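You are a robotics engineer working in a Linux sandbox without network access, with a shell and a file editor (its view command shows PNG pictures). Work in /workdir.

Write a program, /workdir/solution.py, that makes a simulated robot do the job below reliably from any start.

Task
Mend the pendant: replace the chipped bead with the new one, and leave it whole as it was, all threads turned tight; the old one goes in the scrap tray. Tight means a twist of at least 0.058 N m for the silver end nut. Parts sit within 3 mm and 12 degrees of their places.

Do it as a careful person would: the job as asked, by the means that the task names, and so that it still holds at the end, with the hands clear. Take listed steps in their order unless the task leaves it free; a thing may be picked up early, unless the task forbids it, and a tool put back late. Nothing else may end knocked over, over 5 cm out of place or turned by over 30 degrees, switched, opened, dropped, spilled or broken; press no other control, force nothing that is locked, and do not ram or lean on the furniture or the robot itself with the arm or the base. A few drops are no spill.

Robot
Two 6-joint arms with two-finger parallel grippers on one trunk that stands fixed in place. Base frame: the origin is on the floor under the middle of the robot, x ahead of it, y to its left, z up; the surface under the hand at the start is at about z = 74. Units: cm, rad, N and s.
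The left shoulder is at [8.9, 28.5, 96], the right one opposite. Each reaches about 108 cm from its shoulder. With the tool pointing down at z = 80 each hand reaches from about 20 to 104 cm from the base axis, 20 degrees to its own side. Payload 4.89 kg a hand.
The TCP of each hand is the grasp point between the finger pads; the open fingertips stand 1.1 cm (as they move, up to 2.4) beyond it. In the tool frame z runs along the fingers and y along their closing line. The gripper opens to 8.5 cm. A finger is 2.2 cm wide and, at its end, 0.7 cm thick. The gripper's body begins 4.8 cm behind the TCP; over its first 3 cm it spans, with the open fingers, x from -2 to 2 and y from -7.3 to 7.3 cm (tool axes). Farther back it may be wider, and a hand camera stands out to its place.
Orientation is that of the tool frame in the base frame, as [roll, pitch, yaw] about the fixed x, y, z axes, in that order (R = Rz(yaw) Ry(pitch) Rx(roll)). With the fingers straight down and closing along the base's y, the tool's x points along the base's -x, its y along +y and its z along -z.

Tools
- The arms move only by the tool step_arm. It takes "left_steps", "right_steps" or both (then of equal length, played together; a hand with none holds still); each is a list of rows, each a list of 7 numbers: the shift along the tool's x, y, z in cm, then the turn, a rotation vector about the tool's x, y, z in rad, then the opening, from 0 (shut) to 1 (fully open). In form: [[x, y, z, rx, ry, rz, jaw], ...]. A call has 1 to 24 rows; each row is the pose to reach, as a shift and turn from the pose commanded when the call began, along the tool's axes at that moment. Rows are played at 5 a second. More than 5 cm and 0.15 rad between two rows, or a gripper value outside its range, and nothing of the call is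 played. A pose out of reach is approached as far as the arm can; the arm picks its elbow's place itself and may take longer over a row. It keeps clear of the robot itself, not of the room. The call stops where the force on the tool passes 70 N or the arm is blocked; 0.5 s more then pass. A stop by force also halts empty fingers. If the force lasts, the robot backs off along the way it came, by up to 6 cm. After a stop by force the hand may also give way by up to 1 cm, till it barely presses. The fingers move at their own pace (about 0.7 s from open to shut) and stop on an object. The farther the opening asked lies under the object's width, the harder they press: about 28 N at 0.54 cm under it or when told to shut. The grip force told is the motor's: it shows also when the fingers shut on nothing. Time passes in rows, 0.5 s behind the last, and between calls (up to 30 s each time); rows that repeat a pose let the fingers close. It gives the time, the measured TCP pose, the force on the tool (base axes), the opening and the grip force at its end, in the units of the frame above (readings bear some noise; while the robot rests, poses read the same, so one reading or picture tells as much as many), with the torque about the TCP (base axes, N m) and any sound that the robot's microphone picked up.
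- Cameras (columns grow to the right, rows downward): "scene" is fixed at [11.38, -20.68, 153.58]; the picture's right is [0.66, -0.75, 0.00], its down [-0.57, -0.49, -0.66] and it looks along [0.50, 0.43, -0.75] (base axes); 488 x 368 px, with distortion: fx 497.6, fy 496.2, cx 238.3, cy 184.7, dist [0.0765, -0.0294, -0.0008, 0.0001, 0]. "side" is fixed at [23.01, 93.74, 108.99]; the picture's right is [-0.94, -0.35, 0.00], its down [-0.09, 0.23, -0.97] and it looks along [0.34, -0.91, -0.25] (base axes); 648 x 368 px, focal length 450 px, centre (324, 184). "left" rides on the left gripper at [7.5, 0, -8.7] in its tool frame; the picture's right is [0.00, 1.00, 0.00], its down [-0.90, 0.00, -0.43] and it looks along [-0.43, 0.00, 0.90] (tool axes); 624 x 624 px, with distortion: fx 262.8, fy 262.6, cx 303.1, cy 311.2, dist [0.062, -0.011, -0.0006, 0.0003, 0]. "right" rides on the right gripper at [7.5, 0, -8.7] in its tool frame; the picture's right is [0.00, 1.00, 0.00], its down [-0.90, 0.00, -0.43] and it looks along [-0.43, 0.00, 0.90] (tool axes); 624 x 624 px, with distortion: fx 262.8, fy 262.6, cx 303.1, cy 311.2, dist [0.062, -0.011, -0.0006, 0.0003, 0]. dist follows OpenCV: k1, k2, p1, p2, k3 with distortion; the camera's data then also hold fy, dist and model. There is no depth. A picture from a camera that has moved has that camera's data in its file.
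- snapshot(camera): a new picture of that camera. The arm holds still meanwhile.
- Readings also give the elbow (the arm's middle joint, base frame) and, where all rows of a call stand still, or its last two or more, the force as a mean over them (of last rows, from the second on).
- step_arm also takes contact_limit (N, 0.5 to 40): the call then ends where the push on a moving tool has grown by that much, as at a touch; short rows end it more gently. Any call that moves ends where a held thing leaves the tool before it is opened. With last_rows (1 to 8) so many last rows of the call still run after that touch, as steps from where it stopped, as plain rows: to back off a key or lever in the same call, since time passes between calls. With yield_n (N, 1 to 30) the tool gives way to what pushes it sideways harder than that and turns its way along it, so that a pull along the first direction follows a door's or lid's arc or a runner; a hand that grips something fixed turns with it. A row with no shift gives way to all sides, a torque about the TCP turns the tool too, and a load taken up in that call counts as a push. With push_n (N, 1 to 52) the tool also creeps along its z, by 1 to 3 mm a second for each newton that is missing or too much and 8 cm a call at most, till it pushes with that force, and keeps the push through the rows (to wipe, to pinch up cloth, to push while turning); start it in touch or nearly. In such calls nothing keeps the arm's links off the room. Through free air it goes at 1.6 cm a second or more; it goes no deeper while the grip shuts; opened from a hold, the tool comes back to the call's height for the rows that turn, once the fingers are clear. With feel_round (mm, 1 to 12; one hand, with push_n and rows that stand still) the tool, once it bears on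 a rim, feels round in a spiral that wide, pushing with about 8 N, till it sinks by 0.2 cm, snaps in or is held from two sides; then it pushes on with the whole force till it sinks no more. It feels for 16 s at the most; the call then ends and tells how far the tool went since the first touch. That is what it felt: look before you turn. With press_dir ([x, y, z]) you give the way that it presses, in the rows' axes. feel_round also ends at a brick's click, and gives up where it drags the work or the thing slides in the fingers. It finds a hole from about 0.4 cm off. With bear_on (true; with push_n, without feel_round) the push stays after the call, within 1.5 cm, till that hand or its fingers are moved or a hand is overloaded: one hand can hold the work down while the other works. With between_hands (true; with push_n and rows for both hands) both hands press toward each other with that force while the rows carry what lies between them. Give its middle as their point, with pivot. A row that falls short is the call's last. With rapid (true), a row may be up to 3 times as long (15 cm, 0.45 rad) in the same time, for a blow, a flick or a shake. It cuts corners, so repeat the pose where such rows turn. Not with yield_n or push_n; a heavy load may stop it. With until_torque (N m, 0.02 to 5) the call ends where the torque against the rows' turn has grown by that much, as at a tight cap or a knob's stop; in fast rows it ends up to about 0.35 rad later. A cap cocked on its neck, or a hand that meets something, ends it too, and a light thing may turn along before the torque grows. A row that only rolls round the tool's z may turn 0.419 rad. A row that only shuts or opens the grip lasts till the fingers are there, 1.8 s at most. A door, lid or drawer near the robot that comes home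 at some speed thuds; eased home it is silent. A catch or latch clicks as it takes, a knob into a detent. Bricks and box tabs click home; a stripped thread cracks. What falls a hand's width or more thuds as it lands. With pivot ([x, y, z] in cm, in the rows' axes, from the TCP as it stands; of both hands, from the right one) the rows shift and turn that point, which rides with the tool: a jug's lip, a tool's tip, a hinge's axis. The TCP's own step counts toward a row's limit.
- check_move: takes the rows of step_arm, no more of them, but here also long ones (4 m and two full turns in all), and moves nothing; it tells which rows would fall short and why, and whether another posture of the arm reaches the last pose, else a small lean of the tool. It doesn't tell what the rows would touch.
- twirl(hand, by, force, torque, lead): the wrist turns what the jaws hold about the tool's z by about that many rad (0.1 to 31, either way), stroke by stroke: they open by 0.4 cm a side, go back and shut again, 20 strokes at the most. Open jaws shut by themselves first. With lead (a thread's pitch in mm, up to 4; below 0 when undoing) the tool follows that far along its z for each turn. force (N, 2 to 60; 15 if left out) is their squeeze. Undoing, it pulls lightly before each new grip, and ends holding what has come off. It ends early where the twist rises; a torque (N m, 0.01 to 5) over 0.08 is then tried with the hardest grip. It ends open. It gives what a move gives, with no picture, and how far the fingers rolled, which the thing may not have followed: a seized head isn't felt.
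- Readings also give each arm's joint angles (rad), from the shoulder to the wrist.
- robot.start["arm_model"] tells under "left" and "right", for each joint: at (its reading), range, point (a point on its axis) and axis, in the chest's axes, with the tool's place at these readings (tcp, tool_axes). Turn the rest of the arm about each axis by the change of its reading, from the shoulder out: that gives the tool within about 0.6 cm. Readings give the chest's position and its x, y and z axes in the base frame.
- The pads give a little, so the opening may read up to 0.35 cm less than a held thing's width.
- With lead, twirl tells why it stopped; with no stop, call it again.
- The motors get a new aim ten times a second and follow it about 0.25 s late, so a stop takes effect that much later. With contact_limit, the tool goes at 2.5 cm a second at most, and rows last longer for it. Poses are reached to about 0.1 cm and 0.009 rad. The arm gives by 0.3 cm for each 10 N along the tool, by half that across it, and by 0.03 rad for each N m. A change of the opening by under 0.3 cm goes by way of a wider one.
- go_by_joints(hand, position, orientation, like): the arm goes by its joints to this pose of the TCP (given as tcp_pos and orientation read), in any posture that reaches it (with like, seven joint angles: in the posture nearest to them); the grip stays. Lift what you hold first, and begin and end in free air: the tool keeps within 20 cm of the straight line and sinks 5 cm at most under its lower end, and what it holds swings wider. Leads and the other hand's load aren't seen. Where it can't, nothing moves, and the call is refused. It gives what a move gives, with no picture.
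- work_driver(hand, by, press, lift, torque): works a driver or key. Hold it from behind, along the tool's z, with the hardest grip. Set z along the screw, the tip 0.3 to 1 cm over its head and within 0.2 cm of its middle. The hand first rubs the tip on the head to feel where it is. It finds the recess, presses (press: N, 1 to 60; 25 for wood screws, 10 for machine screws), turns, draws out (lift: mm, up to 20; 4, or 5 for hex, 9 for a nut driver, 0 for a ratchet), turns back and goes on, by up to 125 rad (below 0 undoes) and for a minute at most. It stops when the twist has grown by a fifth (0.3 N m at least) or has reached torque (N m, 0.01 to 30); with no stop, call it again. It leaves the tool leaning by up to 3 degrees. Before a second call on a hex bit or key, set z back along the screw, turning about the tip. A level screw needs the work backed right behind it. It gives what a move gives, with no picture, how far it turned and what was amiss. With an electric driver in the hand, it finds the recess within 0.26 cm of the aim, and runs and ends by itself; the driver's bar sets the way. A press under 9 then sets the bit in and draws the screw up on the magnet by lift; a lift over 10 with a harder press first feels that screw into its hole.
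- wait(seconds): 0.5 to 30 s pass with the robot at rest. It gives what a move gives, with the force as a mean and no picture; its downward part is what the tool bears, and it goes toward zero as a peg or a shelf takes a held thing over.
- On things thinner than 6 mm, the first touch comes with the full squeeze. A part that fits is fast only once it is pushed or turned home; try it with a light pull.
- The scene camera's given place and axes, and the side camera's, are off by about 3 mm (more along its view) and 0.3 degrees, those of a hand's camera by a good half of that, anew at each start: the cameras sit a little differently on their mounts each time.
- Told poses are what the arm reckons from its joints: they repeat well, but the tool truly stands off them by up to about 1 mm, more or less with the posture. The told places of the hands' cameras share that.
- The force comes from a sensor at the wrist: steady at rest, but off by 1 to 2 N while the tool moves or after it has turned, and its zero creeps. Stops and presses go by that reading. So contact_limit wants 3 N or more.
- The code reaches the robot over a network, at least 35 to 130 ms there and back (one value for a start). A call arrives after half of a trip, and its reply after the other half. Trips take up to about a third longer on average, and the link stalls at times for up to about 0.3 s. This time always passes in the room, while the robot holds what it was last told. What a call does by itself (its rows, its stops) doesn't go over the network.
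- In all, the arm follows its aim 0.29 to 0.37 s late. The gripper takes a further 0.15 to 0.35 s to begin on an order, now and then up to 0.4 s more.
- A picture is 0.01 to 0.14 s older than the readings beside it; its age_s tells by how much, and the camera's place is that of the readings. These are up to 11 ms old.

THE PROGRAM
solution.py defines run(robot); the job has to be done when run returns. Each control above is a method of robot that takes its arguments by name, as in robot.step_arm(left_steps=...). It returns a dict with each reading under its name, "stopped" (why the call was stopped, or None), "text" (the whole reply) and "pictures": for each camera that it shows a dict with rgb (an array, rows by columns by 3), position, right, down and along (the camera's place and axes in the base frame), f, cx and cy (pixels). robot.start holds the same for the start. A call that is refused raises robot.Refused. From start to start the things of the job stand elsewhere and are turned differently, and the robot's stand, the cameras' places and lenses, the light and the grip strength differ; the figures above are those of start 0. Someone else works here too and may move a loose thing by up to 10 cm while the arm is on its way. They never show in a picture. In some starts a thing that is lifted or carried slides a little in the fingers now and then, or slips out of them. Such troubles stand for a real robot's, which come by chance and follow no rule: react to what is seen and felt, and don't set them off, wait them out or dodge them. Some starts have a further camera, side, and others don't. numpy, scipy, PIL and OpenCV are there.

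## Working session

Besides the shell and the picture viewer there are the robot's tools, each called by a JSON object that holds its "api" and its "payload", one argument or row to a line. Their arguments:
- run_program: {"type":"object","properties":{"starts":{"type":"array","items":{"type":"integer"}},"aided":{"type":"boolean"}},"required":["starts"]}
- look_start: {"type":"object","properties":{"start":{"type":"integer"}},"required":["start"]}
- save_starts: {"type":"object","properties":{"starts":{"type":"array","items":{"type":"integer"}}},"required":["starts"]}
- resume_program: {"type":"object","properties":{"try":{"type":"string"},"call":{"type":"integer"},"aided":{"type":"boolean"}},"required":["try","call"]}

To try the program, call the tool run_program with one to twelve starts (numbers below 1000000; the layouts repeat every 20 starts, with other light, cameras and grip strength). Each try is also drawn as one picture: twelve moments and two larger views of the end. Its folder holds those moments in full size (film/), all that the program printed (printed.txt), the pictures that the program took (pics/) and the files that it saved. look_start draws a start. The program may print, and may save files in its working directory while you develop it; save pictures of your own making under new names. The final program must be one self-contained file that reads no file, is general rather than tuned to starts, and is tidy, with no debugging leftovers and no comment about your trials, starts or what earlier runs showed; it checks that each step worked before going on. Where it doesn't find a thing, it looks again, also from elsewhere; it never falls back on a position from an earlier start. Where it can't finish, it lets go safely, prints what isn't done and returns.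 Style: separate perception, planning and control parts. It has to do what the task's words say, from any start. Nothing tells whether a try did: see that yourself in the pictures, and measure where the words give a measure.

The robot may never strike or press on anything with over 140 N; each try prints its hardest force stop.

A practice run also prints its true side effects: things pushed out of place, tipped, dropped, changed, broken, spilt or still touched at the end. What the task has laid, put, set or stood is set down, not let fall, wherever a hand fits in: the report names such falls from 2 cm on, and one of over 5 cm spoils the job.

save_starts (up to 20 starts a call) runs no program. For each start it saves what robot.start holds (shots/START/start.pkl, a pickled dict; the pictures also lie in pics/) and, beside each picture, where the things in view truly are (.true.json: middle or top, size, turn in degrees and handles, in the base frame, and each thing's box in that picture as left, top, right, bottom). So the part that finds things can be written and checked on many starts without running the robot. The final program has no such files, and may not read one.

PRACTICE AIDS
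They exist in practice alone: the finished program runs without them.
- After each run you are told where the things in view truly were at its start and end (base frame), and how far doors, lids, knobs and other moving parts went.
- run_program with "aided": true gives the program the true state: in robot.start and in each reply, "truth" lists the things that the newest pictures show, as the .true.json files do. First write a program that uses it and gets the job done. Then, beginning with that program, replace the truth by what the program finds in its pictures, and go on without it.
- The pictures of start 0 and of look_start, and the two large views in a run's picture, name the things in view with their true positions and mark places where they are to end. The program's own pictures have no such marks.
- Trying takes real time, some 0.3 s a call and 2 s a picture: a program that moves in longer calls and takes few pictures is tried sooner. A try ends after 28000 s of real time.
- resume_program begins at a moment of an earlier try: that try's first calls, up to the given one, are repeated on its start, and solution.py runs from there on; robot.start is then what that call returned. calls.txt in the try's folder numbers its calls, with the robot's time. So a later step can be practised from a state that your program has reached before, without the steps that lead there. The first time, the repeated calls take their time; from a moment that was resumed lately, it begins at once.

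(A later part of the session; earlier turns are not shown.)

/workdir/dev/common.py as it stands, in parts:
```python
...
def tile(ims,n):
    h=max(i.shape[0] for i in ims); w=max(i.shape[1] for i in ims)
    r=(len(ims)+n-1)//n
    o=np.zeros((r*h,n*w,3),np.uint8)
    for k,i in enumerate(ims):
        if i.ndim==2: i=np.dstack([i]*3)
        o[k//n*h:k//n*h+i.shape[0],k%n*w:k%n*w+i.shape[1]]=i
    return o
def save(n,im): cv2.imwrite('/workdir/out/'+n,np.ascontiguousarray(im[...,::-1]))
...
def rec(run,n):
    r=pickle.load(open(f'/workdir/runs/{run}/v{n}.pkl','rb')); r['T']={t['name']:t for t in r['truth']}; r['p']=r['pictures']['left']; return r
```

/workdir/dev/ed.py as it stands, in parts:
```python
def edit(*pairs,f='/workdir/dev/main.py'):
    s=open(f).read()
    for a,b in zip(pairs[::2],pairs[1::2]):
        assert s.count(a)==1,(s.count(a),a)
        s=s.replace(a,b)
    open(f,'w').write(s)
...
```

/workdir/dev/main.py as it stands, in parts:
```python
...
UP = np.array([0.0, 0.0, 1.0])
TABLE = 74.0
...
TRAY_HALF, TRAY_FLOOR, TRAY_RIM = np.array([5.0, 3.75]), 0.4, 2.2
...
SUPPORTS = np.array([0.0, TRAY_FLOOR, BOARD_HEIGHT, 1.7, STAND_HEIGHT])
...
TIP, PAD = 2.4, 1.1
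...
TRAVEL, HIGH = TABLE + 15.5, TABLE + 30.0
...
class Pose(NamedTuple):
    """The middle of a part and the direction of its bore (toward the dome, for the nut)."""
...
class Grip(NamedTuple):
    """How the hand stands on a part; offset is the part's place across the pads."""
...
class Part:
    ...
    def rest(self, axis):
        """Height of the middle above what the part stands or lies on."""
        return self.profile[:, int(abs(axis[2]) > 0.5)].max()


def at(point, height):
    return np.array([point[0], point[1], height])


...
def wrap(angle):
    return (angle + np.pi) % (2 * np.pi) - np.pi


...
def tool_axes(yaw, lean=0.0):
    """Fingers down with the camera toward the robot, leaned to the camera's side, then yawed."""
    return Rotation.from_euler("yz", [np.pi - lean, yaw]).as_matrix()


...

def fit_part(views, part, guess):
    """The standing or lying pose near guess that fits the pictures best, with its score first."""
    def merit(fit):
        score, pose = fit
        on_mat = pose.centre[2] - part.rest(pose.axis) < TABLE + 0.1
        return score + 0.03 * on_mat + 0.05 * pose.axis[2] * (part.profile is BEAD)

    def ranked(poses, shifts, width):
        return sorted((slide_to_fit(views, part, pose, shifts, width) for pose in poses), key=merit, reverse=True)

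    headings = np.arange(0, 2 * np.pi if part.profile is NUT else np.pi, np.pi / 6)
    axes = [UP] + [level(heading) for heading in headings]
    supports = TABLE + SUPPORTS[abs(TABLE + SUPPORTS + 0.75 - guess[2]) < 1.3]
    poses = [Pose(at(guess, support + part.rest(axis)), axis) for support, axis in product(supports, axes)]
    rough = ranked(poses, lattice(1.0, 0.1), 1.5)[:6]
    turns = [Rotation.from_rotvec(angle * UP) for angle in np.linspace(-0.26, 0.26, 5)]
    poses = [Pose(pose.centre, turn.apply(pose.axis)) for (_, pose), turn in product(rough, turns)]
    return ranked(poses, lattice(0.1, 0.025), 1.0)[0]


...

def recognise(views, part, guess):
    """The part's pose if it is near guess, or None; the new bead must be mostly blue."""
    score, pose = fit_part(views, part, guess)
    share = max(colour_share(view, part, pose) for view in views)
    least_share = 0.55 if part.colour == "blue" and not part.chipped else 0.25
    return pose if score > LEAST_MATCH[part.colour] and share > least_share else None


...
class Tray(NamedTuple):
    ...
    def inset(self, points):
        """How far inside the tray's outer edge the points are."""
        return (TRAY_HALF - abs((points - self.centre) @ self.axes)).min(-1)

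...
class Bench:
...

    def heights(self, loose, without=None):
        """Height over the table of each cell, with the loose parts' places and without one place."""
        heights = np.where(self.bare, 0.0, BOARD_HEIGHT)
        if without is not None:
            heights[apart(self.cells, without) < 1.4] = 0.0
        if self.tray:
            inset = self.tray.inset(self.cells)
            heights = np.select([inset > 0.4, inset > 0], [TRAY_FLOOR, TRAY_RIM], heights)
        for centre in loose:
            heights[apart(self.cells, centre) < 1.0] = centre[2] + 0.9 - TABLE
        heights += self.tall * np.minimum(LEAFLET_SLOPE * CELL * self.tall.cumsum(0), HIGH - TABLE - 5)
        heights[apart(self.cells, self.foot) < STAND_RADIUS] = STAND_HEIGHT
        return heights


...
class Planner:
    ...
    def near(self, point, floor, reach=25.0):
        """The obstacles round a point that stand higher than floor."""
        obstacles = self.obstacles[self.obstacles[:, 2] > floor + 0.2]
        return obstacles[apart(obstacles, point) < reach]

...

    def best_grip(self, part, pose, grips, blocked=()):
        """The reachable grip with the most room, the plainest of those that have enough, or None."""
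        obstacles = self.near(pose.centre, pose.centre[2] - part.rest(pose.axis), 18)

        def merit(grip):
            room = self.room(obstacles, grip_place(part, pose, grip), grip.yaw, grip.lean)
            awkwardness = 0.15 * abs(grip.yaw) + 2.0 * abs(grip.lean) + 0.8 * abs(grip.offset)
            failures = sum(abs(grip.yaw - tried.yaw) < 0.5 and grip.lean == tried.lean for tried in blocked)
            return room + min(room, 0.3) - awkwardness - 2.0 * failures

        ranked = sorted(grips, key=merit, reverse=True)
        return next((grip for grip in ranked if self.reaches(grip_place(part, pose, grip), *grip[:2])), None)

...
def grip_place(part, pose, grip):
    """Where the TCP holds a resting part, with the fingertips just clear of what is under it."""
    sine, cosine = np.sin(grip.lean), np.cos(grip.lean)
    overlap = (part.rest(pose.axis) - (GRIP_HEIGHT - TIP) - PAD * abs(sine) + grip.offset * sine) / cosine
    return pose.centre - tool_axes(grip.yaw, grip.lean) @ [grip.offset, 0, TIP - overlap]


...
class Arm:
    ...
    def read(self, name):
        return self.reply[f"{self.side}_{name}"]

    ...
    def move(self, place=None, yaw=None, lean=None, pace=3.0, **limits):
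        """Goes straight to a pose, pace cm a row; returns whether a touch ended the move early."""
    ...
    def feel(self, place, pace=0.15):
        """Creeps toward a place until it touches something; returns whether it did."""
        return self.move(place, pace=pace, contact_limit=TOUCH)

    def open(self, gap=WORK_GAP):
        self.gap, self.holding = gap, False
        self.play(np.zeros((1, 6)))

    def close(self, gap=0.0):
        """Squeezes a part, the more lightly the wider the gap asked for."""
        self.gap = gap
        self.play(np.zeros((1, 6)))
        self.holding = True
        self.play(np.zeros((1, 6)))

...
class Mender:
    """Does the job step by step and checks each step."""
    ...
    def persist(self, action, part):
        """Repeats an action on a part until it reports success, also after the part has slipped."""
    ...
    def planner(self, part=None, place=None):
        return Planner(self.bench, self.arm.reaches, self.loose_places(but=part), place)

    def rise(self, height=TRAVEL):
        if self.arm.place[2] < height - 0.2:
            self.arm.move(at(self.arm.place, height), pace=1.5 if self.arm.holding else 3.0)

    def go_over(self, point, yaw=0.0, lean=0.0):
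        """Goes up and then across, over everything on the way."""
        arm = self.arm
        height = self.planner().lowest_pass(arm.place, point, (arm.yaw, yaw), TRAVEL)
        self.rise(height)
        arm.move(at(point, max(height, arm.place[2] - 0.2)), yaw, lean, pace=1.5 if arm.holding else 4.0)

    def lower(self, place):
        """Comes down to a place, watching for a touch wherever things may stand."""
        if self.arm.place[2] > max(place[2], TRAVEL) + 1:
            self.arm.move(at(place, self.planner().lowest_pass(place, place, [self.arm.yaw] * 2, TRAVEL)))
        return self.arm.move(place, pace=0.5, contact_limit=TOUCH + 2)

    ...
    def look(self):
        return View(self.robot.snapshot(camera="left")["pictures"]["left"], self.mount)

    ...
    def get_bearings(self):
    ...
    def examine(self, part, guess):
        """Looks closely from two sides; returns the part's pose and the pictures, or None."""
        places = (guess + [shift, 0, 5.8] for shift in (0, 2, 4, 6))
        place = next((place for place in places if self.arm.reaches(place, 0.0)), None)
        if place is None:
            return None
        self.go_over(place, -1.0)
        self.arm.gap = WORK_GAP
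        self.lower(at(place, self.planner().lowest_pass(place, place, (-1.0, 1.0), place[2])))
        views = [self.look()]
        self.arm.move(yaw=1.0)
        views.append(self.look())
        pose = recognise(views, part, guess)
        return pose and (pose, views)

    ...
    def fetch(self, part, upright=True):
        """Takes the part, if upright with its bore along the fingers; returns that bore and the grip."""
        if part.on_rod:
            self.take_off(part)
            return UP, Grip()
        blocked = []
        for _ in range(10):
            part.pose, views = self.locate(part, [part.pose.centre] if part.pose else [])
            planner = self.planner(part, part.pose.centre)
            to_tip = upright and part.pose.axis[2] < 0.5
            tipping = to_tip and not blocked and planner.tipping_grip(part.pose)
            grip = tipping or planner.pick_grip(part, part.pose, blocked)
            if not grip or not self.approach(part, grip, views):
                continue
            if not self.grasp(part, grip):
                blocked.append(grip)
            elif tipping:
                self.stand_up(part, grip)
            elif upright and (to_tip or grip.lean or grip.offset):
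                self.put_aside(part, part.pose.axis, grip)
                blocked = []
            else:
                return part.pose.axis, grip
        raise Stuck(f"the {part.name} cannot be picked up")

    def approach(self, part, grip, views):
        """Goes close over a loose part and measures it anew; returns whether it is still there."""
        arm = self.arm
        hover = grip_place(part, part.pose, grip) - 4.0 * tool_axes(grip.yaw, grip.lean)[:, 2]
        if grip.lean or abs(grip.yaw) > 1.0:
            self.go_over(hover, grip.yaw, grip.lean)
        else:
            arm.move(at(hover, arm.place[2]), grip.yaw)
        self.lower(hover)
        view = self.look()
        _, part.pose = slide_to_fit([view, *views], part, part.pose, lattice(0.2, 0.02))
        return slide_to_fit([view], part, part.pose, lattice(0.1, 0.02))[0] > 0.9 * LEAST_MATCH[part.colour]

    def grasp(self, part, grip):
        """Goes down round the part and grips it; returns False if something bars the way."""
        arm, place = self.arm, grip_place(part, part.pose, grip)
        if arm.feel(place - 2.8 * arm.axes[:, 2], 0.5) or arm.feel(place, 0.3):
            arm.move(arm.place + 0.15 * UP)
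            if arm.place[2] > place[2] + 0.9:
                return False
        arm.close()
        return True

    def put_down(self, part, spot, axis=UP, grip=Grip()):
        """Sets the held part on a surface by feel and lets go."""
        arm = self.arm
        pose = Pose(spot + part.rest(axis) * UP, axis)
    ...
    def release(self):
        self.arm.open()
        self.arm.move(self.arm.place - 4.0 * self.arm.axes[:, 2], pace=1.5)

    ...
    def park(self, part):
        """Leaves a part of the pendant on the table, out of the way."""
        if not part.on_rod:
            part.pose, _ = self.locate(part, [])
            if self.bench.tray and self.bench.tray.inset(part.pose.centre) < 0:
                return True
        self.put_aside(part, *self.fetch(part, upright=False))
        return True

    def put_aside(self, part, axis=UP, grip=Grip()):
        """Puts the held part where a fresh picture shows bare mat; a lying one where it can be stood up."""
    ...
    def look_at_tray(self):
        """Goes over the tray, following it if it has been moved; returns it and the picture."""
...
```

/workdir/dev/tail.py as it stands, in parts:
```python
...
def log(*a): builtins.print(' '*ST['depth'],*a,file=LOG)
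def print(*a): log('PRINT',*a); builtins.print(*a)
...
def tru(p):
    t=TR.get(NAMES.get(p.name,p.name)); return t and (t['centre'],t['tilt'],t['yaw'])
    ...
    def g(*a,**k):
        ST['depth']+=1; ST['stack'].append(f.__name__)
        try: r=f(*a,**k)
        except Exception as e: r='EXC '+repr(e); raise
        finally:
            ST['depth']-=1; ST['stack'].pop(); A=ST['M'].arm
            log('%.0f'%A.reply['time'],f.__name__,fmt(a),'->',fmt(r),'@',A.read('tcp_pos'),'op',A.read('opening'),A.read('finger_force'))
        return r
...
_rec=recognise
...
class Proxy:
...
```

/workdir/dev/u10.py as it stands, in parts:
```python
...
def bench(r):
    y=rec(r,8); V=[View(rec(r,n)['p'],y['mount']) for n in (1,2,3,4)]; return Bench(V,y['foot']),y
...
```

```bash
cd /workdir/dev && cat x23.py; echo ------; cat tail.py; echo ------; cat mk.sh; echo -----; cat lg.sh; echo ----; cat ed.py; echo ----; cat common.py; echo ---; cat x22.py; ls /workdir /workdir/dev
```

```text
def run(robot):
    robot=Proxy(robot); M=Mender(robot); A=M.arm; M.get_bearings(); rng=robot.rng; n=M.new; f=M.foot
    def frame(k): t=TR[k]; return at(t['centre'],74),level(np.radians(t['yaw'])),level(np.radians(t['yaw']+90))
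    L,lu,lv=frame('leaflet'); T=M.bench.tray; B=frame('bead board')[0]
    spots=dict(corner=T.centre+T.axes@(np.array([3.5,2.3])*rng.choice([-1,1],2)),
      front=L+lu*np.clip((f-L)@lu+rng.choice([-8,8]),-19,19)-lv*11.8,board=B+[rng.uniform(-2,2),rng.uniform(-5,5),0],
      side=L-lu*24.5-lv*rng.uniform(2,7),stand=f+3.9*level(rng.uniform(0,6.3)),byboard=B+[-4.2,rng.uniform(-5,5),0])
    for k,s in spots.items():
        try:
            M.persist(lambda p:M.fetch(p),n); log('HELD',tru(n)); builtins.print('ok',end=' ')
            if k=='byboard' and 0: break
            P=M.planner(n); tgt=Pose(at(s,77.2 if k in('corner','board','stand') else 75.2)); g=P.best_grip(n,tgt,[Grip(y,l) for y in np.linspace(-1.8,1.8,19) for l in (0,-.2,.2,-.4,.4)])
            q=grip_place(n,tgt,g); M.go_over(q,g.yaw,g.lean); M.lower(q); M.release(); M.look(); n.pose=None; log('SPOT',k,tru(n)); builtins.print(k,end=' ')
        except Slipped: n.pose=None; A.open()
        except Exception as e: log(traceback.format_exc()); builtins.print(repr(e)); return
    M.persist(lambda p:M.fetch(p),n); builtins.print('ok'); M.put_aside(n)
------

# ---------------- development wrapper ----------------
import pickle, traceback, time, functools, builtins
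np.set_printoptions(precision=2,suppress=True,linewidth=200)
LOG=open('log.txt','w',buffering=1); TR={}; ST=dict(n=0,depth=0,M=None,drops=0,stack=[])
def log(*a): builtins.print(' '*ST['depth'],*a,file=LOG)
def print(*a): log('PRINT',*a); builtins.print(*a)
NAMES={'end nut':'silver end nut'}
def upd(r):
    for t in r.get('truth',[]): TR[t['name']]=t
def tru(p):
    t=TR.get(NAMES.get(p.name,p.name)); return t and (t['centre'],t['tilt'],t['yaw'])
def fmt(x):
    if isinstance(x,Part): return f'<{x.name} {tru(x) or ""}>'
    if isinstance(x,View): return 'V%d'%x.n
    if isinstance(x,(list,tuple)): return '('+' '.join(fmt(y) for y in x)+')'
    if isinstance(x,(float,np.floating)): return '%.2f'%x
    if isinstance(x,np.ndarray) and x.ndim>1: return 'M'
    if isinstance(x,(Mender,Arm,Planner,Bench)): return ''
    if isinstance(x,str): return ' / '.join(l[:110] for l in x.split('\n') if not l.startswith(('left','right','chest','time')))
    return str(x)
def traced(f):
    @functools.wraps(f)
    def g(*a,**k):
        ST['depth']+=1; ST['stack'].append(f.__name__)
        try: r=f(*a,**k)
        except Exception as e: r='EXC '+repr(e); raise
        finally:
            ST['depth']-=1; ST['stack'].pop(); A=ST['M'].arm
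            log('%.0f'%A.reply['time'],f.__name__,fmt(a),'->',fmt(r),'@',A.read('tcp_pos'),'op',A.read('opening'),A.read('finger_force'))
        return r
    return g
for _n in 'calibrate fit_part offset_in_hand nut_lift'.split(): globals()[_n]=traced(globals()[_n])
for _n in 'likely_places after_slip grasp put_down stand_up park scrap take_off thread screw_on is_in_tray'.split():
    if hasattr(Mender,_n): setattr(Mender,_n,traced(getattr(Mender,_n)))
for _n in 'feel twirl'.split(): setattr(Arm,_n,traced(getattr(Arm,_n)))
_rec=recognise
def recognise(views,part,guess):
    r=_rec(views,part,guess)
    if r is None: log('REJECT')
    return r
def _look(self):
    r=self.robot.snapshot(camera='left'); upd(r); ST['n']+=1
    r.update(truth=list(TR.values()),tcp=self.arm.measured(),mount=self.mount,foot=self.foot,by=[f.name for f in traceback.extract_stack()[-4:-1]])
    pickle.dump(r,open('v%d.pkl'%ST['n'],'wb')); v=View(r['pictures']['left'],self.mount); v.n=ST['n']; return v
Mender.look=_look
_init=Mender.__init__
def _i(self,robot): _init(self,robot); ST['M']=self
Mender.__init__=_i
class Proxy:
    def __init__(s,r): s.r=r; s.rng=np.random.default_rng(SEED+int(r.start['pictures']['left']['rgb'].sum())); s.plan=None; s.src=None
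    def __getattr__(s,n): return getattr(s.r,n)
    def step_arm(s,**k):
        A=ST['M'].arm; rows=k.get('left_steps')
        if rows and not A.holding: s.plan=None
        elif rows and DROP and ST['drops']<MAXDROP:
            if s.plan is None: s.plan=s.rng.uniform(1.5,20) if s.rng.random()<DROP else 1e9
            d=np.cumsum(np.linalg.norm(np.diff(np.r_[[[0,0,0]],np.array(rows)[:,:3]],axis=0),axis=1))
            if d[-1]>s.plan:
                i=int(np.argmax(d>s.plan)); ST['drops']+=1; s.plan=1e9; log('INJECT drop at',A.place+A.axes@rows[i][:3])
                rows=(rows+[rows[-1]]*5)[:max(len(rows),min(24,i+5))]
                k['left_steps']=[r[:6]+[.33 if j>=i else r[6]] for j,r in enumerate(rows)]
                r=s.r.step_arm(**k); r2=s.r.step_arm(left_steps=[[0]*7]); r2['stopped']=r['stopped']; upd(r2); return r2
            s.plan-=d[-1]
        r=s.r.step_arm(**k); upd(r); t=fmt(r['text'])
        if t and 'as much as was asked' not in t or 'heard' in t: log('NOTE',r['time'],t,r['left_tcp_pos'],r['left_force'])
        elif t and 'feel' not in ST['stack']: log('TOUCH',r['time'],r['left_tcp_pos'],r['left_force'])
        return r
_run=run
def run(robot):
    try: _run(Proxy(robot))
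    except Exception: log(traceback.format_exc()); builtins.print(traceback.format_exc()[-400:])
------
#!/bin/bash
cd /workdir/dev; (cat main.py; echo "DROP,MAXDROP,SEED=${1:-0},${2:-0},${3:-0}"; cat tail.py) > ../solution.py; python3 -m py_compile ../solution.py; rm -rf ../__pycache__; date
-----
#!/bin/bash
# lg.sh run from to [regex]
awk -v a=$2 -v b=$3 '{if($1+0>0)t=$1+0; if(t>=a&&t<=b)print}' /workdir/runs/$1/log.txt | grep -v -E "PRINT|after_slip" | grep -E "${4:-.}" | sed -E 's/ op .*//; s/ +/ /g; s/\[0\. 0\. 1\.\]/UP/g; s/, / /g' | cut -c1-210
----
def edit(*pairs,f='/workdir/dev/main.py'):
    s=open(f).read()
    for a,b in zip(pairs[::2],pairs[1::2]):
        assert s.count(a)==1,(s.count(a),a)
        s=s.replace(a,b)
    open(f,'w').write(s)
def between(a,b,new,f='/workdir/dev/main.py'):
    s=open(f).read(); assert s.count(a)==1,(s.count(a),a); i=s.index(a); j=s.index(b,i+1); open(f,'w').write(s[:i]+new+s[j:])
----
import pickle, json, glob, numpy as np, cv2
def load(s):
    st=pickle.load(open(f'/workdir/shots/{s}/start.pkl','rb'))
    T={}
    for f in glob.glob(f'/workdir/shots/{s}/pics/*.true.json'):
        for t in json.load(open(f))['things']: T[t['name']]=t
    return st,T
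def tile(ims,n):
    h=max(i.shape[0] for i in ims); w=max(i.shape[1] for i in ims)
    r=(len(ims)+n-1)//n
    o=np.zeros((r*h,n*w,3),np.uint8)
    for k,i in enumerate(ims):
        if i.ndim==2: i=np.dstack([i]*3)
        o[k//n*h:k//n*h+i.shape[0],k%n*w:k%n*w+i.shape[1]]=i
    return o
def save(n,im): cv2.imwrite('/workdir/out/'+n,np.ascontiguousarray(im[...,::-1]))
def pk(run,n):
    r=pickle.load(open(glob.glob(f'/workdir/runs/{run}/{n}.pkl')[0],'rb'))
    return list(r['pictures'].values())[0],{t['name']:t for t in r.get('truth',[])}
def runs(*pre): 
    import os
    return [os.path.basename(d) for p in pre for d in sorted(glob.glob(f'/workdir/runs/{p}_*'),key=lambda d:int(d.split('start')[1]))]
def rec(run,n):
    r=pickle.load(open(f'/workdir/runs/{run}/v{n}.pkl','rb')); r['T']={t['name']:t for t in r['truth']}; r['p']=r['pictures']['left']; return r
---

_sa=Proxy.step_arm
def step_arm(s,**k):
    M=ST['M']; A=M.arm; rows=k.get('left_steps')
    if rows and not A.holding: s.z=None
    elif rows and ST['drops']<4:
        if s.z is None: s.z=(s.rng.choice([0.,s.rng.uniform(.2,1.2),s.rng.uniform(1,4)]),s.rng.uniform(88,91)) if s.rng.random()<.5 else (-1,0)
        P=A.place+np.r_[[[0,0,0]],np.array(rows)[:,:3]]@A.axes.T; d=apart(P,M.foot)
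        e=d-s.z[0] if s.z[0] else (P[:,2]-s.z[1] if d.max()<.4 else d)
        if e[0]*e[-1]<0:
            f=e[0]/(e[0]-e[-1]); n=max(1,int(len(rows)*f)); R=[list(np.array(rows[-1][:6])*f*(i+1)/n)+[0.] for i in range(n)]
            ST['drops']+=1; s.z=(-1,0); log('INJECT drop at',P[0]+f*(P[-1]-P[0])-M.foot)
            s.r.step_arm(left_steps=R); s.r.step_arm(left_steps=[[0]*6+[.3]]); r=s.r.step_arm(left_steps=[[0]*7]); r['stopped']='left the tool'; upd(r); return r
    return _sa(s,**k)
Proxy.step_arm=step_arm; Proxy.z=None
/workdir:
dev
out
pics
runs
shots
solution.py
start0

/workdir/dev:
arm.py
common.py
data.py
e1.py
e2.py
e3.py
e4.py
e5.py
e6.py
e7.py
ed.py
lg.sh
lib0.py
main.py
main_v1.py
main_v2.py
main_v3.py
main_v4.py
mk.sh
per.py
st.py
t1.py
t2.py
t3.py
t4.py
t5.py
t6.py
t7.py
t8.py
t9.py
tail.py
u1.py
u10.py
u11.py
u2.py
u3.py
u4.py
u5.py
u6.py
u7.py
u8.py
u9.py
vis.py
x12.py
x15.py
x16.py
x18.py
x19.py
x21.py
x22.py
x23.py
```

```bash
cd /workdir && ls -d */ ; ls -d */024* 2>/dev/null; cat dev/st.py; df -h /workdir | tail -1; nproc
```

```text
dev/
out/
pics/
runs/
shots/
start0/
runs/024_start42
runs/024_start44
runs/024_start46
runs/024_start51
import re,sys
from common import runs
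for r in runs(*sys.argv[1:]):
    L=open(f'/workdir/runs/{r}/log.txt').read()
    f=lambda p: ' '.join(re.findall(p,L))
    print(r[9:],'cal',f(r'calibrate.*\] ([\d.]+)\) @'),'| inj',L.count('INJECT'),'slip',L.count('after_slip'),'rej',L.count('REJECT'),'touch',L.count('TOUCH'),'tip',L.count('stand_up'),'| off',f(r'offset_in.*-> (\S+)'),'| tw',f(r'twirl \( 8.*rolled: (\S+)'),'lift',f(r'nut_lift.*-> (\S+)'),'| rod',f(r'feel \( \[.* 8[3-6]\.\d+\].*, (\S+)\] op'))
/dev/vda        252G  6.2G   75G   8% /
2
```

```bash
cd /workdir/dev && for s in 42 44 46 51; do echo == $s; ./lg.sh 024_start$s 0 200 | cut -c1-200 | head -24; done; ls ../runs/024_start42 | head -80 | tr '\n' ' '
```

```text
== 42
 33 calibrate ((V5 V6 V7) [41.21 20.82 74. ]) -> ([40.95 20.97 74. ] [ 0.17 -0.14] 0.09) @ [41.27 20.8 89.49]
 33 likely_places ( <new bead ([48.2 16.9 74.6] 0 81.0)> (V1 V2 V3 V4)) -> ([48.2 16.72 74.8 ]) @ [41.27 20.8 89.49]
 46 fit_part ((V8 V9) <new bead ([48.2 16.9 74.6] 0 81.0)> [48.2 16.72 74.8 ]) -> (0.58 ([48.2 16.87 74.65] UP)) @ [48.18 16.7 85.15]
 59 fit_part ((V10 V11) <new bead ([48.2 16.9 74.6] 0 81.0)> [48.2 16.87 74.65]) -> (0.60 ([48.17 16.84 74.65] UP)) @ [48.2 16.82 85.0]
 66 feel ( [48.2 16.86 79.32] 0.50) -> False @ [48.22 16.87 79.28]
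 69 feel ( [48.21 16.86 76.52] 0.30) -> False @ [48.21 16.88 76.5]
 72 grasp ( <new bead ([48.2 16.9 74.7] 0 82.0)> (0.20 0 0)) -> True @ [48.2 16.88 76.49]
 HELD ([48.2 16.9 74.7] 0 82.0)
 SPOT corner ([42.2 5.4 75.0] 0 80.0)
 103 likely_places ( <new bead ([42.2 5.4 75.0] 0 80.0)> (V14 V15 V16 V17)) -> ([41.95 5.22 75.8 ]) @ [45.25 12.81 103.98]
 116 fit_part ((V18 V19) <new bead ([42.2 5.4 75.0] 0 80.0)> [41.95 5.22 75.8 ]) -> (0.40 ([42.22 5.32 75.05] UP)) @ [42.0 5.24 81.58]
 124 feel ( [42.23 5.31 79.72] 0.50) -> False @ [42.21 5.29 79.69]
 126 feel ( [42.22 5.32 76.92] 0.30) -> True @ [42.24 5.25 78.54]
 127 grasp ( <new bead ([42.2 5.4 75.0] 0 80.0)> (-0.60 0 0)) -> False @ [42.18 5.35 78.62]
 139 fit_part ((V21 V22) <new bead ([42.2 5.4 75.0] 0 80.0)> [42.22 5.32 75.05]) -> (0.38 ([42.22 5.29 75.05] UP)) @ [42.26 5.34 80.86]
 144 feel ( [42.24 5.31 79.72] 0.50) -> False @ [42.24 5.32 79.75]
 145 feel ( [42.24 5.31 76.92] 0.30) -> True @ [42.26 5.3 78.55]
 146 grasp ( <new bead ([42.3 5.3 75.0] 0 80.0)> (0.60 0 0)) -> False @ [42.25 5.31 78.7]
 160 fit_part ((V24 V25) <new bead ([42.3 5.3 75.0] 0 80.0)> [42.24 5.31 75.05]) -> (0.38 ([42.24 5.31 75.05] UP)) @ [42.24 5.38 80.84]
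 170 feel ( [41.04 4.5 79.83] 0.50) -> False @ [40.98 4.46 79.8]
 172 feel ( [41.5 4.81 77.09] 0.30) -> True @ [41.24 4.63 78.38]
 173 grasp ( <new bead ([42.3 5.4 75.0] 0 80.0)> (0.60 0.20 -0.50)) -> False @ [41.28 4.65 78.5]
 187 fit_part ((V27 V28) <new bead ([42.3 5.4 75.0] 0 80.0)> [42.26 5.33 75.05]) -> (0.39 ([42.24 5.28 75.05] UP)) @ [42.28 5.33 80.87]
 193 feel ( [42.26 5.32 79.72] 0.50) -> False @ [42.28 5.34 79.7]
== 44
 33 calibrate ((V5 V6 V7) [46.06 0.72 74. ]) -> ([45.98 0.97 74. ] [ 0.08 -0.01] 0.06) @ [46.08 0.75 89.48]
 33 likely_places ( <new bead ([51.8 11.3 74.6] 0 2.0)> (V1 V2 V3 V4)) -> ([51.98 11.22 74.8 ]) @ [46.08 0.75 89.48]
 47 fit_part ((V8 V9) <new bead ([51.8 11.3 74.6] 0 2.0)> [51.98 11.22 74.8 ]) -> (0.56 ([51.83 11.27 74.65] UP)) @ [52.05 11.16 80.63]
 62 fit_part ((V10 V11) <new bead ([50.1 19.9 74.6] 0 13.0)> [51.83 11.27 74.65]) -> (0.04 ([51.08 12.37 74.65] UP)) @ [51.86 11.28 80.47]
 REJECT
 82 likely_places ( <new bead ([50.1 19.9 74.6] 0 13.0)> (V12 V13 V14 V15)) -> ([50.23 19.97 74.8 ]) @ [49.99 -7.32 104.02]
 96 fit_part ((V16 V17) <new bead ([50.1 19.9 74.6] 0 13.0)> [50.23 19.97 74.8 ]) -> (0.59 ([50.13 19.85 74.65] UP)) @ [50.25 19.94 80.62]
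 102 feel ( [50.14 19.83 79.32] 0.50) -> False @ [50.16 19.86 79.28]
 105 feel ( [50.13 19.83 76.52] 0.30) -> False @ [50.13 19.84 76.5]
 107 grasp ( <new bead ([50.1 19.8 74.7] 0 13.0)> (0.00 0 0)) -> True @ [50.13 19.84 76.51]
 HELD ([50.1 19.8 74.7] 0 13.0)
 SPOT corner ([54.0 -4.2 75.0] 0 -3.0)
 140 likely_places ( <new bead ([54.0 -4.2 75.0] 0 -3.0)> (V20 V21 V22 V23)) -> ([53.98 -4.28 75.8 ]) @ [50.1 -7.23 103.93]
 154 fit_part ((V24 V25) <new bead ([54.0 -4.2 75.0] 0 -3.0)> [53.98 -4.28 75.8 ]) -> (0.36 ([54.06 -4.23 75.05] UP)) @ [53.97 -4.27 81.56]
 163 feel ( [53.79 -4.65 79.72] 0.50) -> False @ [53.82 -4.64 79.7]
 165 feel ( [53.79 -4.65 76.92] 0.30) -> True @ [53.83 -4.65 78.51]
 166 grasp ( <new bead ([54.0 -4.2 75.0] 0 -3.0)> (1.00 0 -0.50)) -> False @ [53.75 -4.69 78.66]
 180 fit_part ((V27 V28) <new bead ([54.0 -4.2 75.0] 0 -3.0)> [54.06 -4.23 75.05]) -> (0.35 ([54.06 -4.23 75.05] UP)) @ [54.06 -4.23 80.83]
 187 feel ( [54.06 -4.25 79.72] 0.50) -> False @ [54.1 -4.22 79.74]
 189 feel ( [54.06 -4.25 76.92] 0.30) -> True @ [54.11 -4.23 78.54]
 190 grasp ( <new bead ([54.0 -4.3 75.0] 0 -3.0)> (-0.20 0 0)) -> False @ [54.08 -4.26 78.61]
== 46
 34 calibrate ((V5 V6 V7) [51. 20.75 74. ]) -> ([50.95 20.99 74. ] [0.19 0.09] 0.02) @ [51.02 20.72 89.5]
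 34 likely_places ( <new bead ([51.8 13.0 74.6] 0 119.0)> (V1 V2 V3 V4)) -> ([51.95 12.99 74.8 ]) @ [51.02 20.72 89.5]
 47 fit_part ((V8 V9) <new bead ([51.8 13.0 74.6] 0 119.0)> [51.95 12.99 74.8 ]) -> (0.57 ([51.8 12.99 74.65] UP)) @ [51.97 12.98 85.1]
 60 fit_part ((V10 V11) <new bead ([51.8 13.0 74.6] 0 119.0)> [51.8 12.99 74.65]) -> (0.58 ([51.8 12.99 74.65] UP)) @ [51.81 13.02 85.0]
 68 feel ( [51.8 12.99 79.32] 0.50) -> False @ [51.79 13.0 79.31]
 71 feel ( [51.8 12.99 76.52] 0.30) -> False @ [51.8 12.98 76.47]
 73 grasp ( <new bead ([51.8 13.0 74.7] 0 119.0)> (-0.80 0 0)) -> True @ [51.8 12.99 76.48]
 HELD ([51.8 13.0 74.7] 0 119.0)
 SPOT corner ([52.2 5.6 75.0] 0 -175.0)
 104 likely_places ( <new bead ([52.2 5.6 75.0] 0 -175.0)> (V14 V15 V16 V17)) -> ([52.45 5.49 74.8 ]) @ [55.01 12.77 103.94]
 118 fit_part ((V18 V19) <new bead ([52.2 5.6 75.0] 0 -175.0)> [52.45 5.49 74.8 ]) -> (0.38 ([52.25 5.62 74.89] [0.99 0.13 0. ])) @ [52.44 5.5 80.59]
 123 feel ( [52.23 5.62 79.32] 0.50) -> False @ [52.21 5.59 79.33]
 125 feel ( [52.23 5.62 76.52] 0.30) -> True @ [52.27 5.58 78.54]
 126 grasp ( <new bead ([52.2 5.6 75.0] 0 -175.0)> (0.13 0 0)) -> False @ [52.19 5.67 78.61]
 139 fit_part ((V21 V22) <new bead ([52.2 5.6 75.0] 0 -175.0)> [52.23 5.62 74.89]) -> (0.38 ([52.23 5.59 74.89] [0.99 0.13 0. ])) @ [52.25 5.57 80.7]
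 149 feel ( [51.29 5.48 79.43] 0.50) -> False @ [51.32 5.51 79.41]
 152 feel ( [51.85 5.55 76.69] 0.30) -> True @ [51.83 5.55 76.93]
 159 grasp ( <new bead ([52.2 5.4 75.1] 1 -173.0)> (0.13 0.20 0)) -> True @ [51.82 5.55 77.04]
 Traceback (most recent call last):
 File "solution.py" line 1224 in run
 M.persist(lambda p:M.fetch(p),n); log('HELD',tru(n)); builtins.print('ok',end=' ')
 ~~~~~~~~~^^^^^^^^^^^^^^^^^^^^^^^
 File "solution.py" line 732 in persist
 if action(part):
== 51
 35 calibrate ((V5 V6 V7) [46.07 10.75 74. ]) -> ([46.01 10.95 74. ] [0.15 0.01] 0.01) @ [46.1 10.77 89.5]
 35 likely_places ( <new bead ([50.6 28.5 74.6] 0 158.0)> (V1 V2 V3 V4)) -> ([50.76 28.45 74.8 ]) @ [46.1 10.77 89.5]
 48 fit_part ((V8 V9) <new bead ([50.6 28.5 74.6] 0 158.0)> [50.76 28.45 74.8 ]) -> (0.65 ([50.61 28.45 74.65] UP)) @ [50.76 28.45 85.06]
 61 fit_part ((V10 V11) <new bead ([50.6 28.5 74.6] 0 158.0)> [50.61 28.45 74.65]) -> (0.66 ([50.61 28.43 74.65] UP)) @ [50.62 28.44 86.48]
 79 fit_part ((V13 V14) <new bead ([57.4 32.2 74.6] 0 158.0)> [50.61 28.45 74.65]) -> (0.02 ([49.53 29.42 74.65] UP)) @ [50.56 28.46 86.45]
 REJECT
 99 likely_places ( <new bead ([57.4 32.2 74.6] 0 158.0)> (V15 V16 V17 V18)) -> ([57.51 31.95 74.8 ]) @ [50.07 2.75 104.04]
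 114 fit_part ((V19 V20) <new bead ([57.4 32.2 74.6] 0 158.0)> [57.51 31.95 74.8 ]) -> (0.57 ([57.41 32.15 74.65] UP)) @ [57.49 31.96 98.67]
 130 feel ( [57.26 33.15 79.44] 0.50) -> False @ [57.29 33.18 79.51]
 133 feel ( [57.36 32.6 76.69] 0.30) -> False @ [57.37 32.61 76.68]
 136 grasp ( <new bead ([57.5 32.2 74.7] 0 158.0)> (-1.40 0.20 0)) -> True @ [57.37 32.61 76.67]
 155 feel ( [35.59 12.95 75.99]) -> True @ [35.58 12.91 76.69]
 158 put_down ( <new bead ([36.0 12.9 74.6] 0 -121.0)> [36.01 12.95 74. ] UP (-0.00 0.20 0)) -> True @ [34.84 12.97 80.53]
 171 fit_part ((V23 V24) <new bead ([36.0 12.9 74.6] 0 -121.0)> [36.01 12.95 74.65]) -> (0.61 ([36.03 12.9 74.65] UP)) @ [35.98 12.94 80.46]
 178 feel ( [36.05 12.9 79.32] 0.50) -> False @ [36.05 12.97 79.32]
 180 feel ( [36.05 12.9 76.52] 0.30) -> False @ [36.07 12.91 76.54]
 183 grasp ( <new bead ([36.0 12.9 74.7] 0 -121.0)> (0.00 0 0)) -> True @ [36.06 12.91 76.55]
 HELD ([36.0 12.9 74.7] 0 -121.0)
 SPOT corner ([47.9 -2.4 75.0] 0 -118.0)
calls.txt film film.png log.txt pics printed.txt solution.py v1.pkl v10.pkl v11.pkl v12.pkl v13.pkl v14.pkl v15.pkl v16.pkl v17.pkl v18.pkl v19.pkl v2.pkl v20.pkl v21.pkl v22.pkl v23.pkl v24.pkl v25.pkl v26.pkl v27.pkl v28.pkl v29.pkl v3.pkl v30.pkl v31.pkl v32.pkl v33.pkl v34.pkl v35.pkl v36.pkl v37.pkl v38.pkl v39.pkl v4.pkl v40.pkl v41.pkl v42.pkl v43.pkl v44.pkl v45.pkl v46.pkl v47.pkl v5.pkl v6.pkl v7.pkl v8.pkl v9.pkl 
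```

```bash
cd /workdir/dev && grep -h "grasp.*True" ../runs/024_*/log.txt | sed -E 's/.*\)> //' ; grep -h "grasp.*True" ../runs/0{17,20,21,22}_*/log.txt | sed -E 's/.*<([a-z]+ [a-z]+).* op ([0-9.]+) .*/\1 \2/' | sort | uniq -c | awk '{printf "%s:%s%s ", $4,substr($2,1,1),$1}'; echo; cat ../start0/pics/000_left.json | head -c 600; python3 - <<'E'
from common import *
r=rec('024_start42',20)
for k,t in r['T'].items(): print(k,t)
E
```

```text
(0.20 0 0)) -> True @ [48.2, 16.88, 76.49] op 1.73 24.8
(0.00 0 0)) -> True @ [50.13, 19.84, 76.51] op 1.8 42.1
(-0.80 0 0)) -> True @ [51.8, 12.99, 76.48] op 1.79 35.6
(0.13 0.20 0)) -> True @ [51.82, 5.55, 77.04] op 2.01 36.3
(-1.40 0.20 0)) -> True @ [57.37, 32.61, 76.67] op 1.8 26.8
(0.00 0 0)) -> True @ [36.06, 12.91, 76.55] op 1.8 27.0
(0.00 0 0)) -> True @ [47.88, -2.48, 76.88] op 2.05 27.0
1.73:c1 1.76:c1 1.79:c1 1.8:c1 1.43:e1 1.44:e8 1.45:e9 1.47:e3 1.48:e17 1.49:e1 1.5:e1 1.72:n6 1.73:n7 1.75:n2 1.76:n2 1.77:n1 1.79:n3 1.8:n5 1.81:n3 1.72:p2 1.73:p3 1.76:p6 1.77:p1 1.78:p1 1.79:p2 1.8:p13 1.81:p5 
{"position": [48.3, 38.98, 111.55], "right": [-0.0003, 1.0, -0.0008], "down": [0.9032, 0.0006, 0.4293], "along": [0.4293, -0.0005, -0.9032], "f": 262.8, "cx": 303.1, "cy": 311.2, "fy": 262.6, "dist": [0.062, -0.011, -0.0006, 0.0003, 0], "model": "radial", "age_s": 0.024}red bead {'name': 'red bead', 'centre': [41.0, 21.0, 78.5], 'size': [1.8, 1.7, 1.3], 'yaw': -90.0, 'tilt': 0, 'foot_top_z': [77.9, 79.2]}
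orange bead {'name': 'orange bead', 'centre': [41.0, 21.0, 79.8], 'size': [1.8, 1.7, 1.3], 'yaw': -90.0, 'tilt': 0, 'foot_top_z': [79.2, 80.5]}
green bead {'name': 'green bead', 'centre': [41.0, 21.0, 81.1], 'size': [1.8, 1.7, 1.3], 'yaw': -90.0, 'tilt': 0, 'foot_top_z': [80.5, 81.8]}
new bead {'name': 'new bead', 'centre': [42.2, 5.4, 75.0], 'size': [1.8, 1.7, 1.3], 'yaw': 80.0, 'tilt': 0, 'foot_top_z': [74.4, 75.7]}
purple bead {'name': 'purple bead', 'centre': [41.0, 21.0, 83.7], 'size': [1.8, 1.7, 1.3], 'yaw': -90.0, 'tilt': 0, 'foot_top_z': [83.1, 84.4]}
silver end nut {'name': 'silver end nut', 'centre': [41.0, 21.0, 85.2], 'size': [1.5, 1.4, 1.7], 'yaw': -90.0, 'tilt': 0, 'foot_top_z': [84.4, 86.1]}
chipped bead {'name': 'chipped bead', 'centre': [41.0, 21.0, 82.4], 'size': [1.8, 1.7, 1.3], 'yaw': -90.0, 'tilt': 0, 'foot_top_z': [81.8, 83.1]}
barp scrap {'name': 'barp scrap', 'top': [40.0, 2.0, 74.4], 'size': [9.4, 6.9], 'yaw': -90.0}
leaflet {'name': 'leaflet', 'centre': [62.8, 16.1, 87.3], 'size': [42.0, 19.3, 26.5], 'yaw': -91.0, 'tilt': 0, 'foot_top_z': [74.0, 100.5]}
bead board {'name': 'bead board', 'centre': [40.0, 38.0, 75.0], 'size': [15.0, 5.0, 2.0], 'yaw': -90.0, 'tilt': 0, 'foot_top_z': [74.0, 76.0]}
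scrap tray {'name': 'scrap tray', 'centre': [40.0, 2.0, 75.1], 'size': [10.0, 7.5, 2.2], 'yaw': -90.0, 'tilt': 0, 'foot_top_z': [74.0, 76.2]}
pendant bar {'name': 'pendant bar', 'centre': [41.0, 21.0, 80.5], 'size': [1.6, 1.6, 9.1], 'yaw': -90.0, 'tilt': 0, 'foot_top_z': [76.0, 85.1]}
red carnelian stone {'name': 'red carnelian stone', 'centre': [43.0, 72.0, 74.8], 'size': [2.6, 2.6, 1.5], 'yaw': -90.0, 'tilt': 0, 'foot_top_z': [74.0, 75.5]}
silver wire spool {'name': 'silver wire spool', 'centre': [82.0, -10.0, 75.3], 'size': [6.0, 6.0, 2.6], 'yaw': 90.0, 'tilt': 0, 'foot_top_z': [74.0, 76.6]}
```

```bash
cd /workdir/dev && python3 - <<'E'
from common import *
ims=[rec('024_start42',n)['p']['rgb'][100:560,80:540] for n in (18,19,20)]+[rec('024_start46',n)['p']['rgb'][100:560,80:540] for n in (18,19,20)]
save('c1.png',tile(ims,3))
E
```

```text
(no output)
```

View /workdir/out/c1.png

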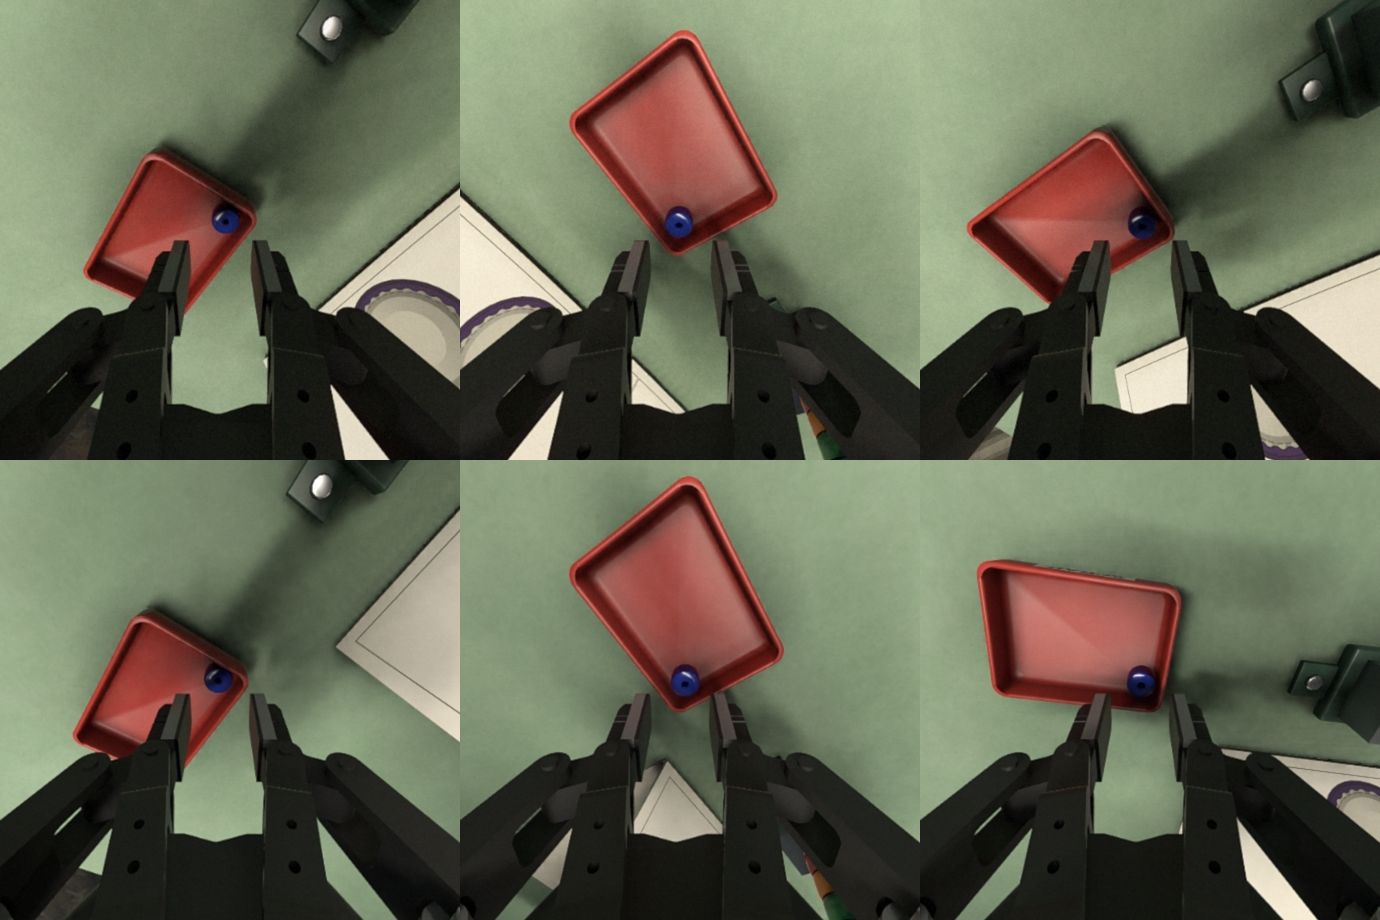

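```bash
cd /workdir/dev && cp main.py main_v5.py && python3 - <<'E'
from ed import *
edit('''def fit_part(views, part, guess):
''','''def fit_part(views, part, guess, supports):
''',
'''    supports = TABLE + SUPPORTS[abs(TABLE + SUPPORTS + 0.75 - guess[2]) < 1.3]
''','',
'def recognise(views, part, guess):','def recognise(views, part, guess, supports):',
'score, pose = fit_part(views, part, guess)','score, pose = fit_part(views, part, guess, supports)',
'pose = recognise(views, part, guess)','pose = recognise(views, part, guess, self.bench.supports(guess))',
'''    def heights(self, loose, without=None):
''','''    def is_over_tray(self, point):
        return bool(self.tray) and self.tray.inset(point) > 0.2

    def supports(self, point):
        """Heights of the surfaces on which a part near this point may rest."""
        if self.is_over_tray(point):
            return [TABLE + TRAY_FLOOR]
        return TABLE + SUPPORTS[abs(TABLE + SUPPORTS + 0.75 - point[2]) < 1.3]

    def heights(self, loose, without=None):
''',
'''    def best_grip(self, part, pose, grips, blocked=()):
        """The reachable grip with the most room, the plainest of those that have enough, or None."""
        obstacles = self.near(pose.centre, pose.centre[2] - part.rest(pose.axis), 18)

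        def merit(grip):
            room = self.room(obstacles, grip_place(part, pose, grip), grip.yaw, grip.lean)
''','''    def grip_room(self, part, pose, grip):
        obstacles = self.near(pose.centre, pose.centre[2] - part.rest(pose.axis), 18)
        return self.room(obstacles, grip_place(part, pose, grip), grip.yaw, grip.lean)

    def best_grip(self, part, pose, grips, blocked=()):
        """The reachable grip with the most room, the plainest of those that have enough, or None."""
        def merit(grip):
            room = self.grip_room(part, pose, grip)
''',
'''            if not grip or not self.approach(part, grip, views):
                continue
''','''            if grip and self.bench.is_over_tray(part.pose.centre) and planner.grip_room(part, part.pose, grip) < 0.3:
                self.slide_inward(part)
                continue
            if not grip or not self.approach(part, grip, views):
                continue
''',
'''    def approach(self, part, grip, views):
''','''    def slide_inward(self, part):
        """Draws a part away from the tray's walls under the shut fingertips."""
        arm, tray = self.arm, self.bench.tray
        local = (part.pose.centre - tray.centre) @ tray.axes
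        start, end = (part.pose.centre - tray.axes @ np.clip(local, -way, way) for way in (0.45, 2.2))
        top = part.pose.centre[2] + part.rest(part.pose.axis) + TIP
        self.go_over(start, wrap(2 * np.arctan2(tray.axes[1, 0], tray.axes[0, 0])) / 2)
        arm.open(0.0)
        self.lower(at(start, top + 1.0))
        arm.feel(at(start, top - 0.5))
        arm.move(arm.place - 0.06 * UP)
        arm.move(at(end, arm.place[2]), pace=0.2)
        arm.move(arm.place + 4.0 * UP, pace=1.5)
        part.pose = None

    def approach(self, part, grip, views):
''',
'''        arm.close()
        return True

    def put_down''','''        arm.close()
        if arm.read("opening") > 2 * part.profile[:, 0].max() + 0.2:
            self.release()
        return arm.holding

    def put_down''',
'''returns False if something bars the way."""''','''returns False if something is in the way or in the grip."""''',
'''            if self.bench.tray and self.bench.tray.inset(part.pose.centre) < 0:
''','''            if not self.bench.is_over_tray(part.pose.centre):
''')
edit("def recognise(views,part,guess):\n    r=_rec(views,part,guess)","def recognise(*a):\n    r=_rec(*a)","stand_up park","stand_up slide_inward park",f='tail.py')
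E
cat > x25.py <<'E'

def run(robot):
    robot=Proxy(robot); M=Mender(robot); A=M.arm; M.get_bearings(); rng=robot.rng; n=M.new; f=M.foot
    def tray(): t=TR['scrap tray']; return t['centre'],t['yaw'],t['tilt']
    for k in ('corner','lying'):
        try:
            M.persist(lambda p:M.fetch(p),n); log('HELD',tru(n),tray()); builtins.print('ok',end=' ')
            T,_=M.look_at_tray(); sg=rng.choice([-1,1],2); s=T.centre+T.axes@(np.array([3.7,2.45])*sg)
            if k=='corner':
                P=M.planner(n); tgt=Pose(at(s,77.2)); g=P.best_grip(n,tgt,[Grip(y) for y in np.linspace(-1.8,1.8,19)]); q=grip_place(n,tgt,g)
            else:
                s=T.centre+T.axes@(np.array([3.3,2.1])*sg); g=Grip(np.sign(s[1]-f[1])*-0.6,1.0); q=at(s,78.)-tool_axes(*g[:2])[:,2]*1.87
            M.rise(HIGH); M.go_over(q,g.yaw,g.lean); M.lower(q); M.release(); M.look(); n.pose=None; log('SPOT',k,tru(n),tray()); builtins.print(k,end=' ')
        except Slipped: n.pose=None; A.open()
        except Exception as e: log(traceback.format_exc()); builtins.print(repr(e)); return
    M.persist(lambda p:M.fetch(p),n); log('HELD',tru(n),tray()); builtins.print('ok'); M.put_aside(n)
E
./mk.sh; cat x25.py >> ../solution.py; cat u10.py
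```

```text
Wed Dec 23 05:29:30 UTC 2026
from common import *
from main import *
import time,sys
np.set_printoptions(precision=2,suppress=True)
def bench(r):
    y=rec(r,8); V=[View(rec(r,n)['p'],y['mount']) for n in (1,2,3,4)]; return Bench(V,y['foot']),y
new=Part('n','blue',BEAD)
for r in runs('018','017','015','014'):
    B,y=bench(r); c=np.array(y['T']['new bead']['centre']); c[2]=74.65
    if r=='018_start31': c=np.array([59.6,32.7,74.65])
    P=Planner(B,lambda *a:True,[],c); t=time.time(); g=P.pick_grip(new,Pose(c),[])
    print(r,c-B.foot,np.array(g),'%.2f'%P.room(P.near(c,74,25),grip_place(new,Pose(c),g),g.yaw,g.lean),'%.1fs'%(time.time()-t),P.lowest_pass(B.foot,B.foot,(-3,3),TRAVEL))
```

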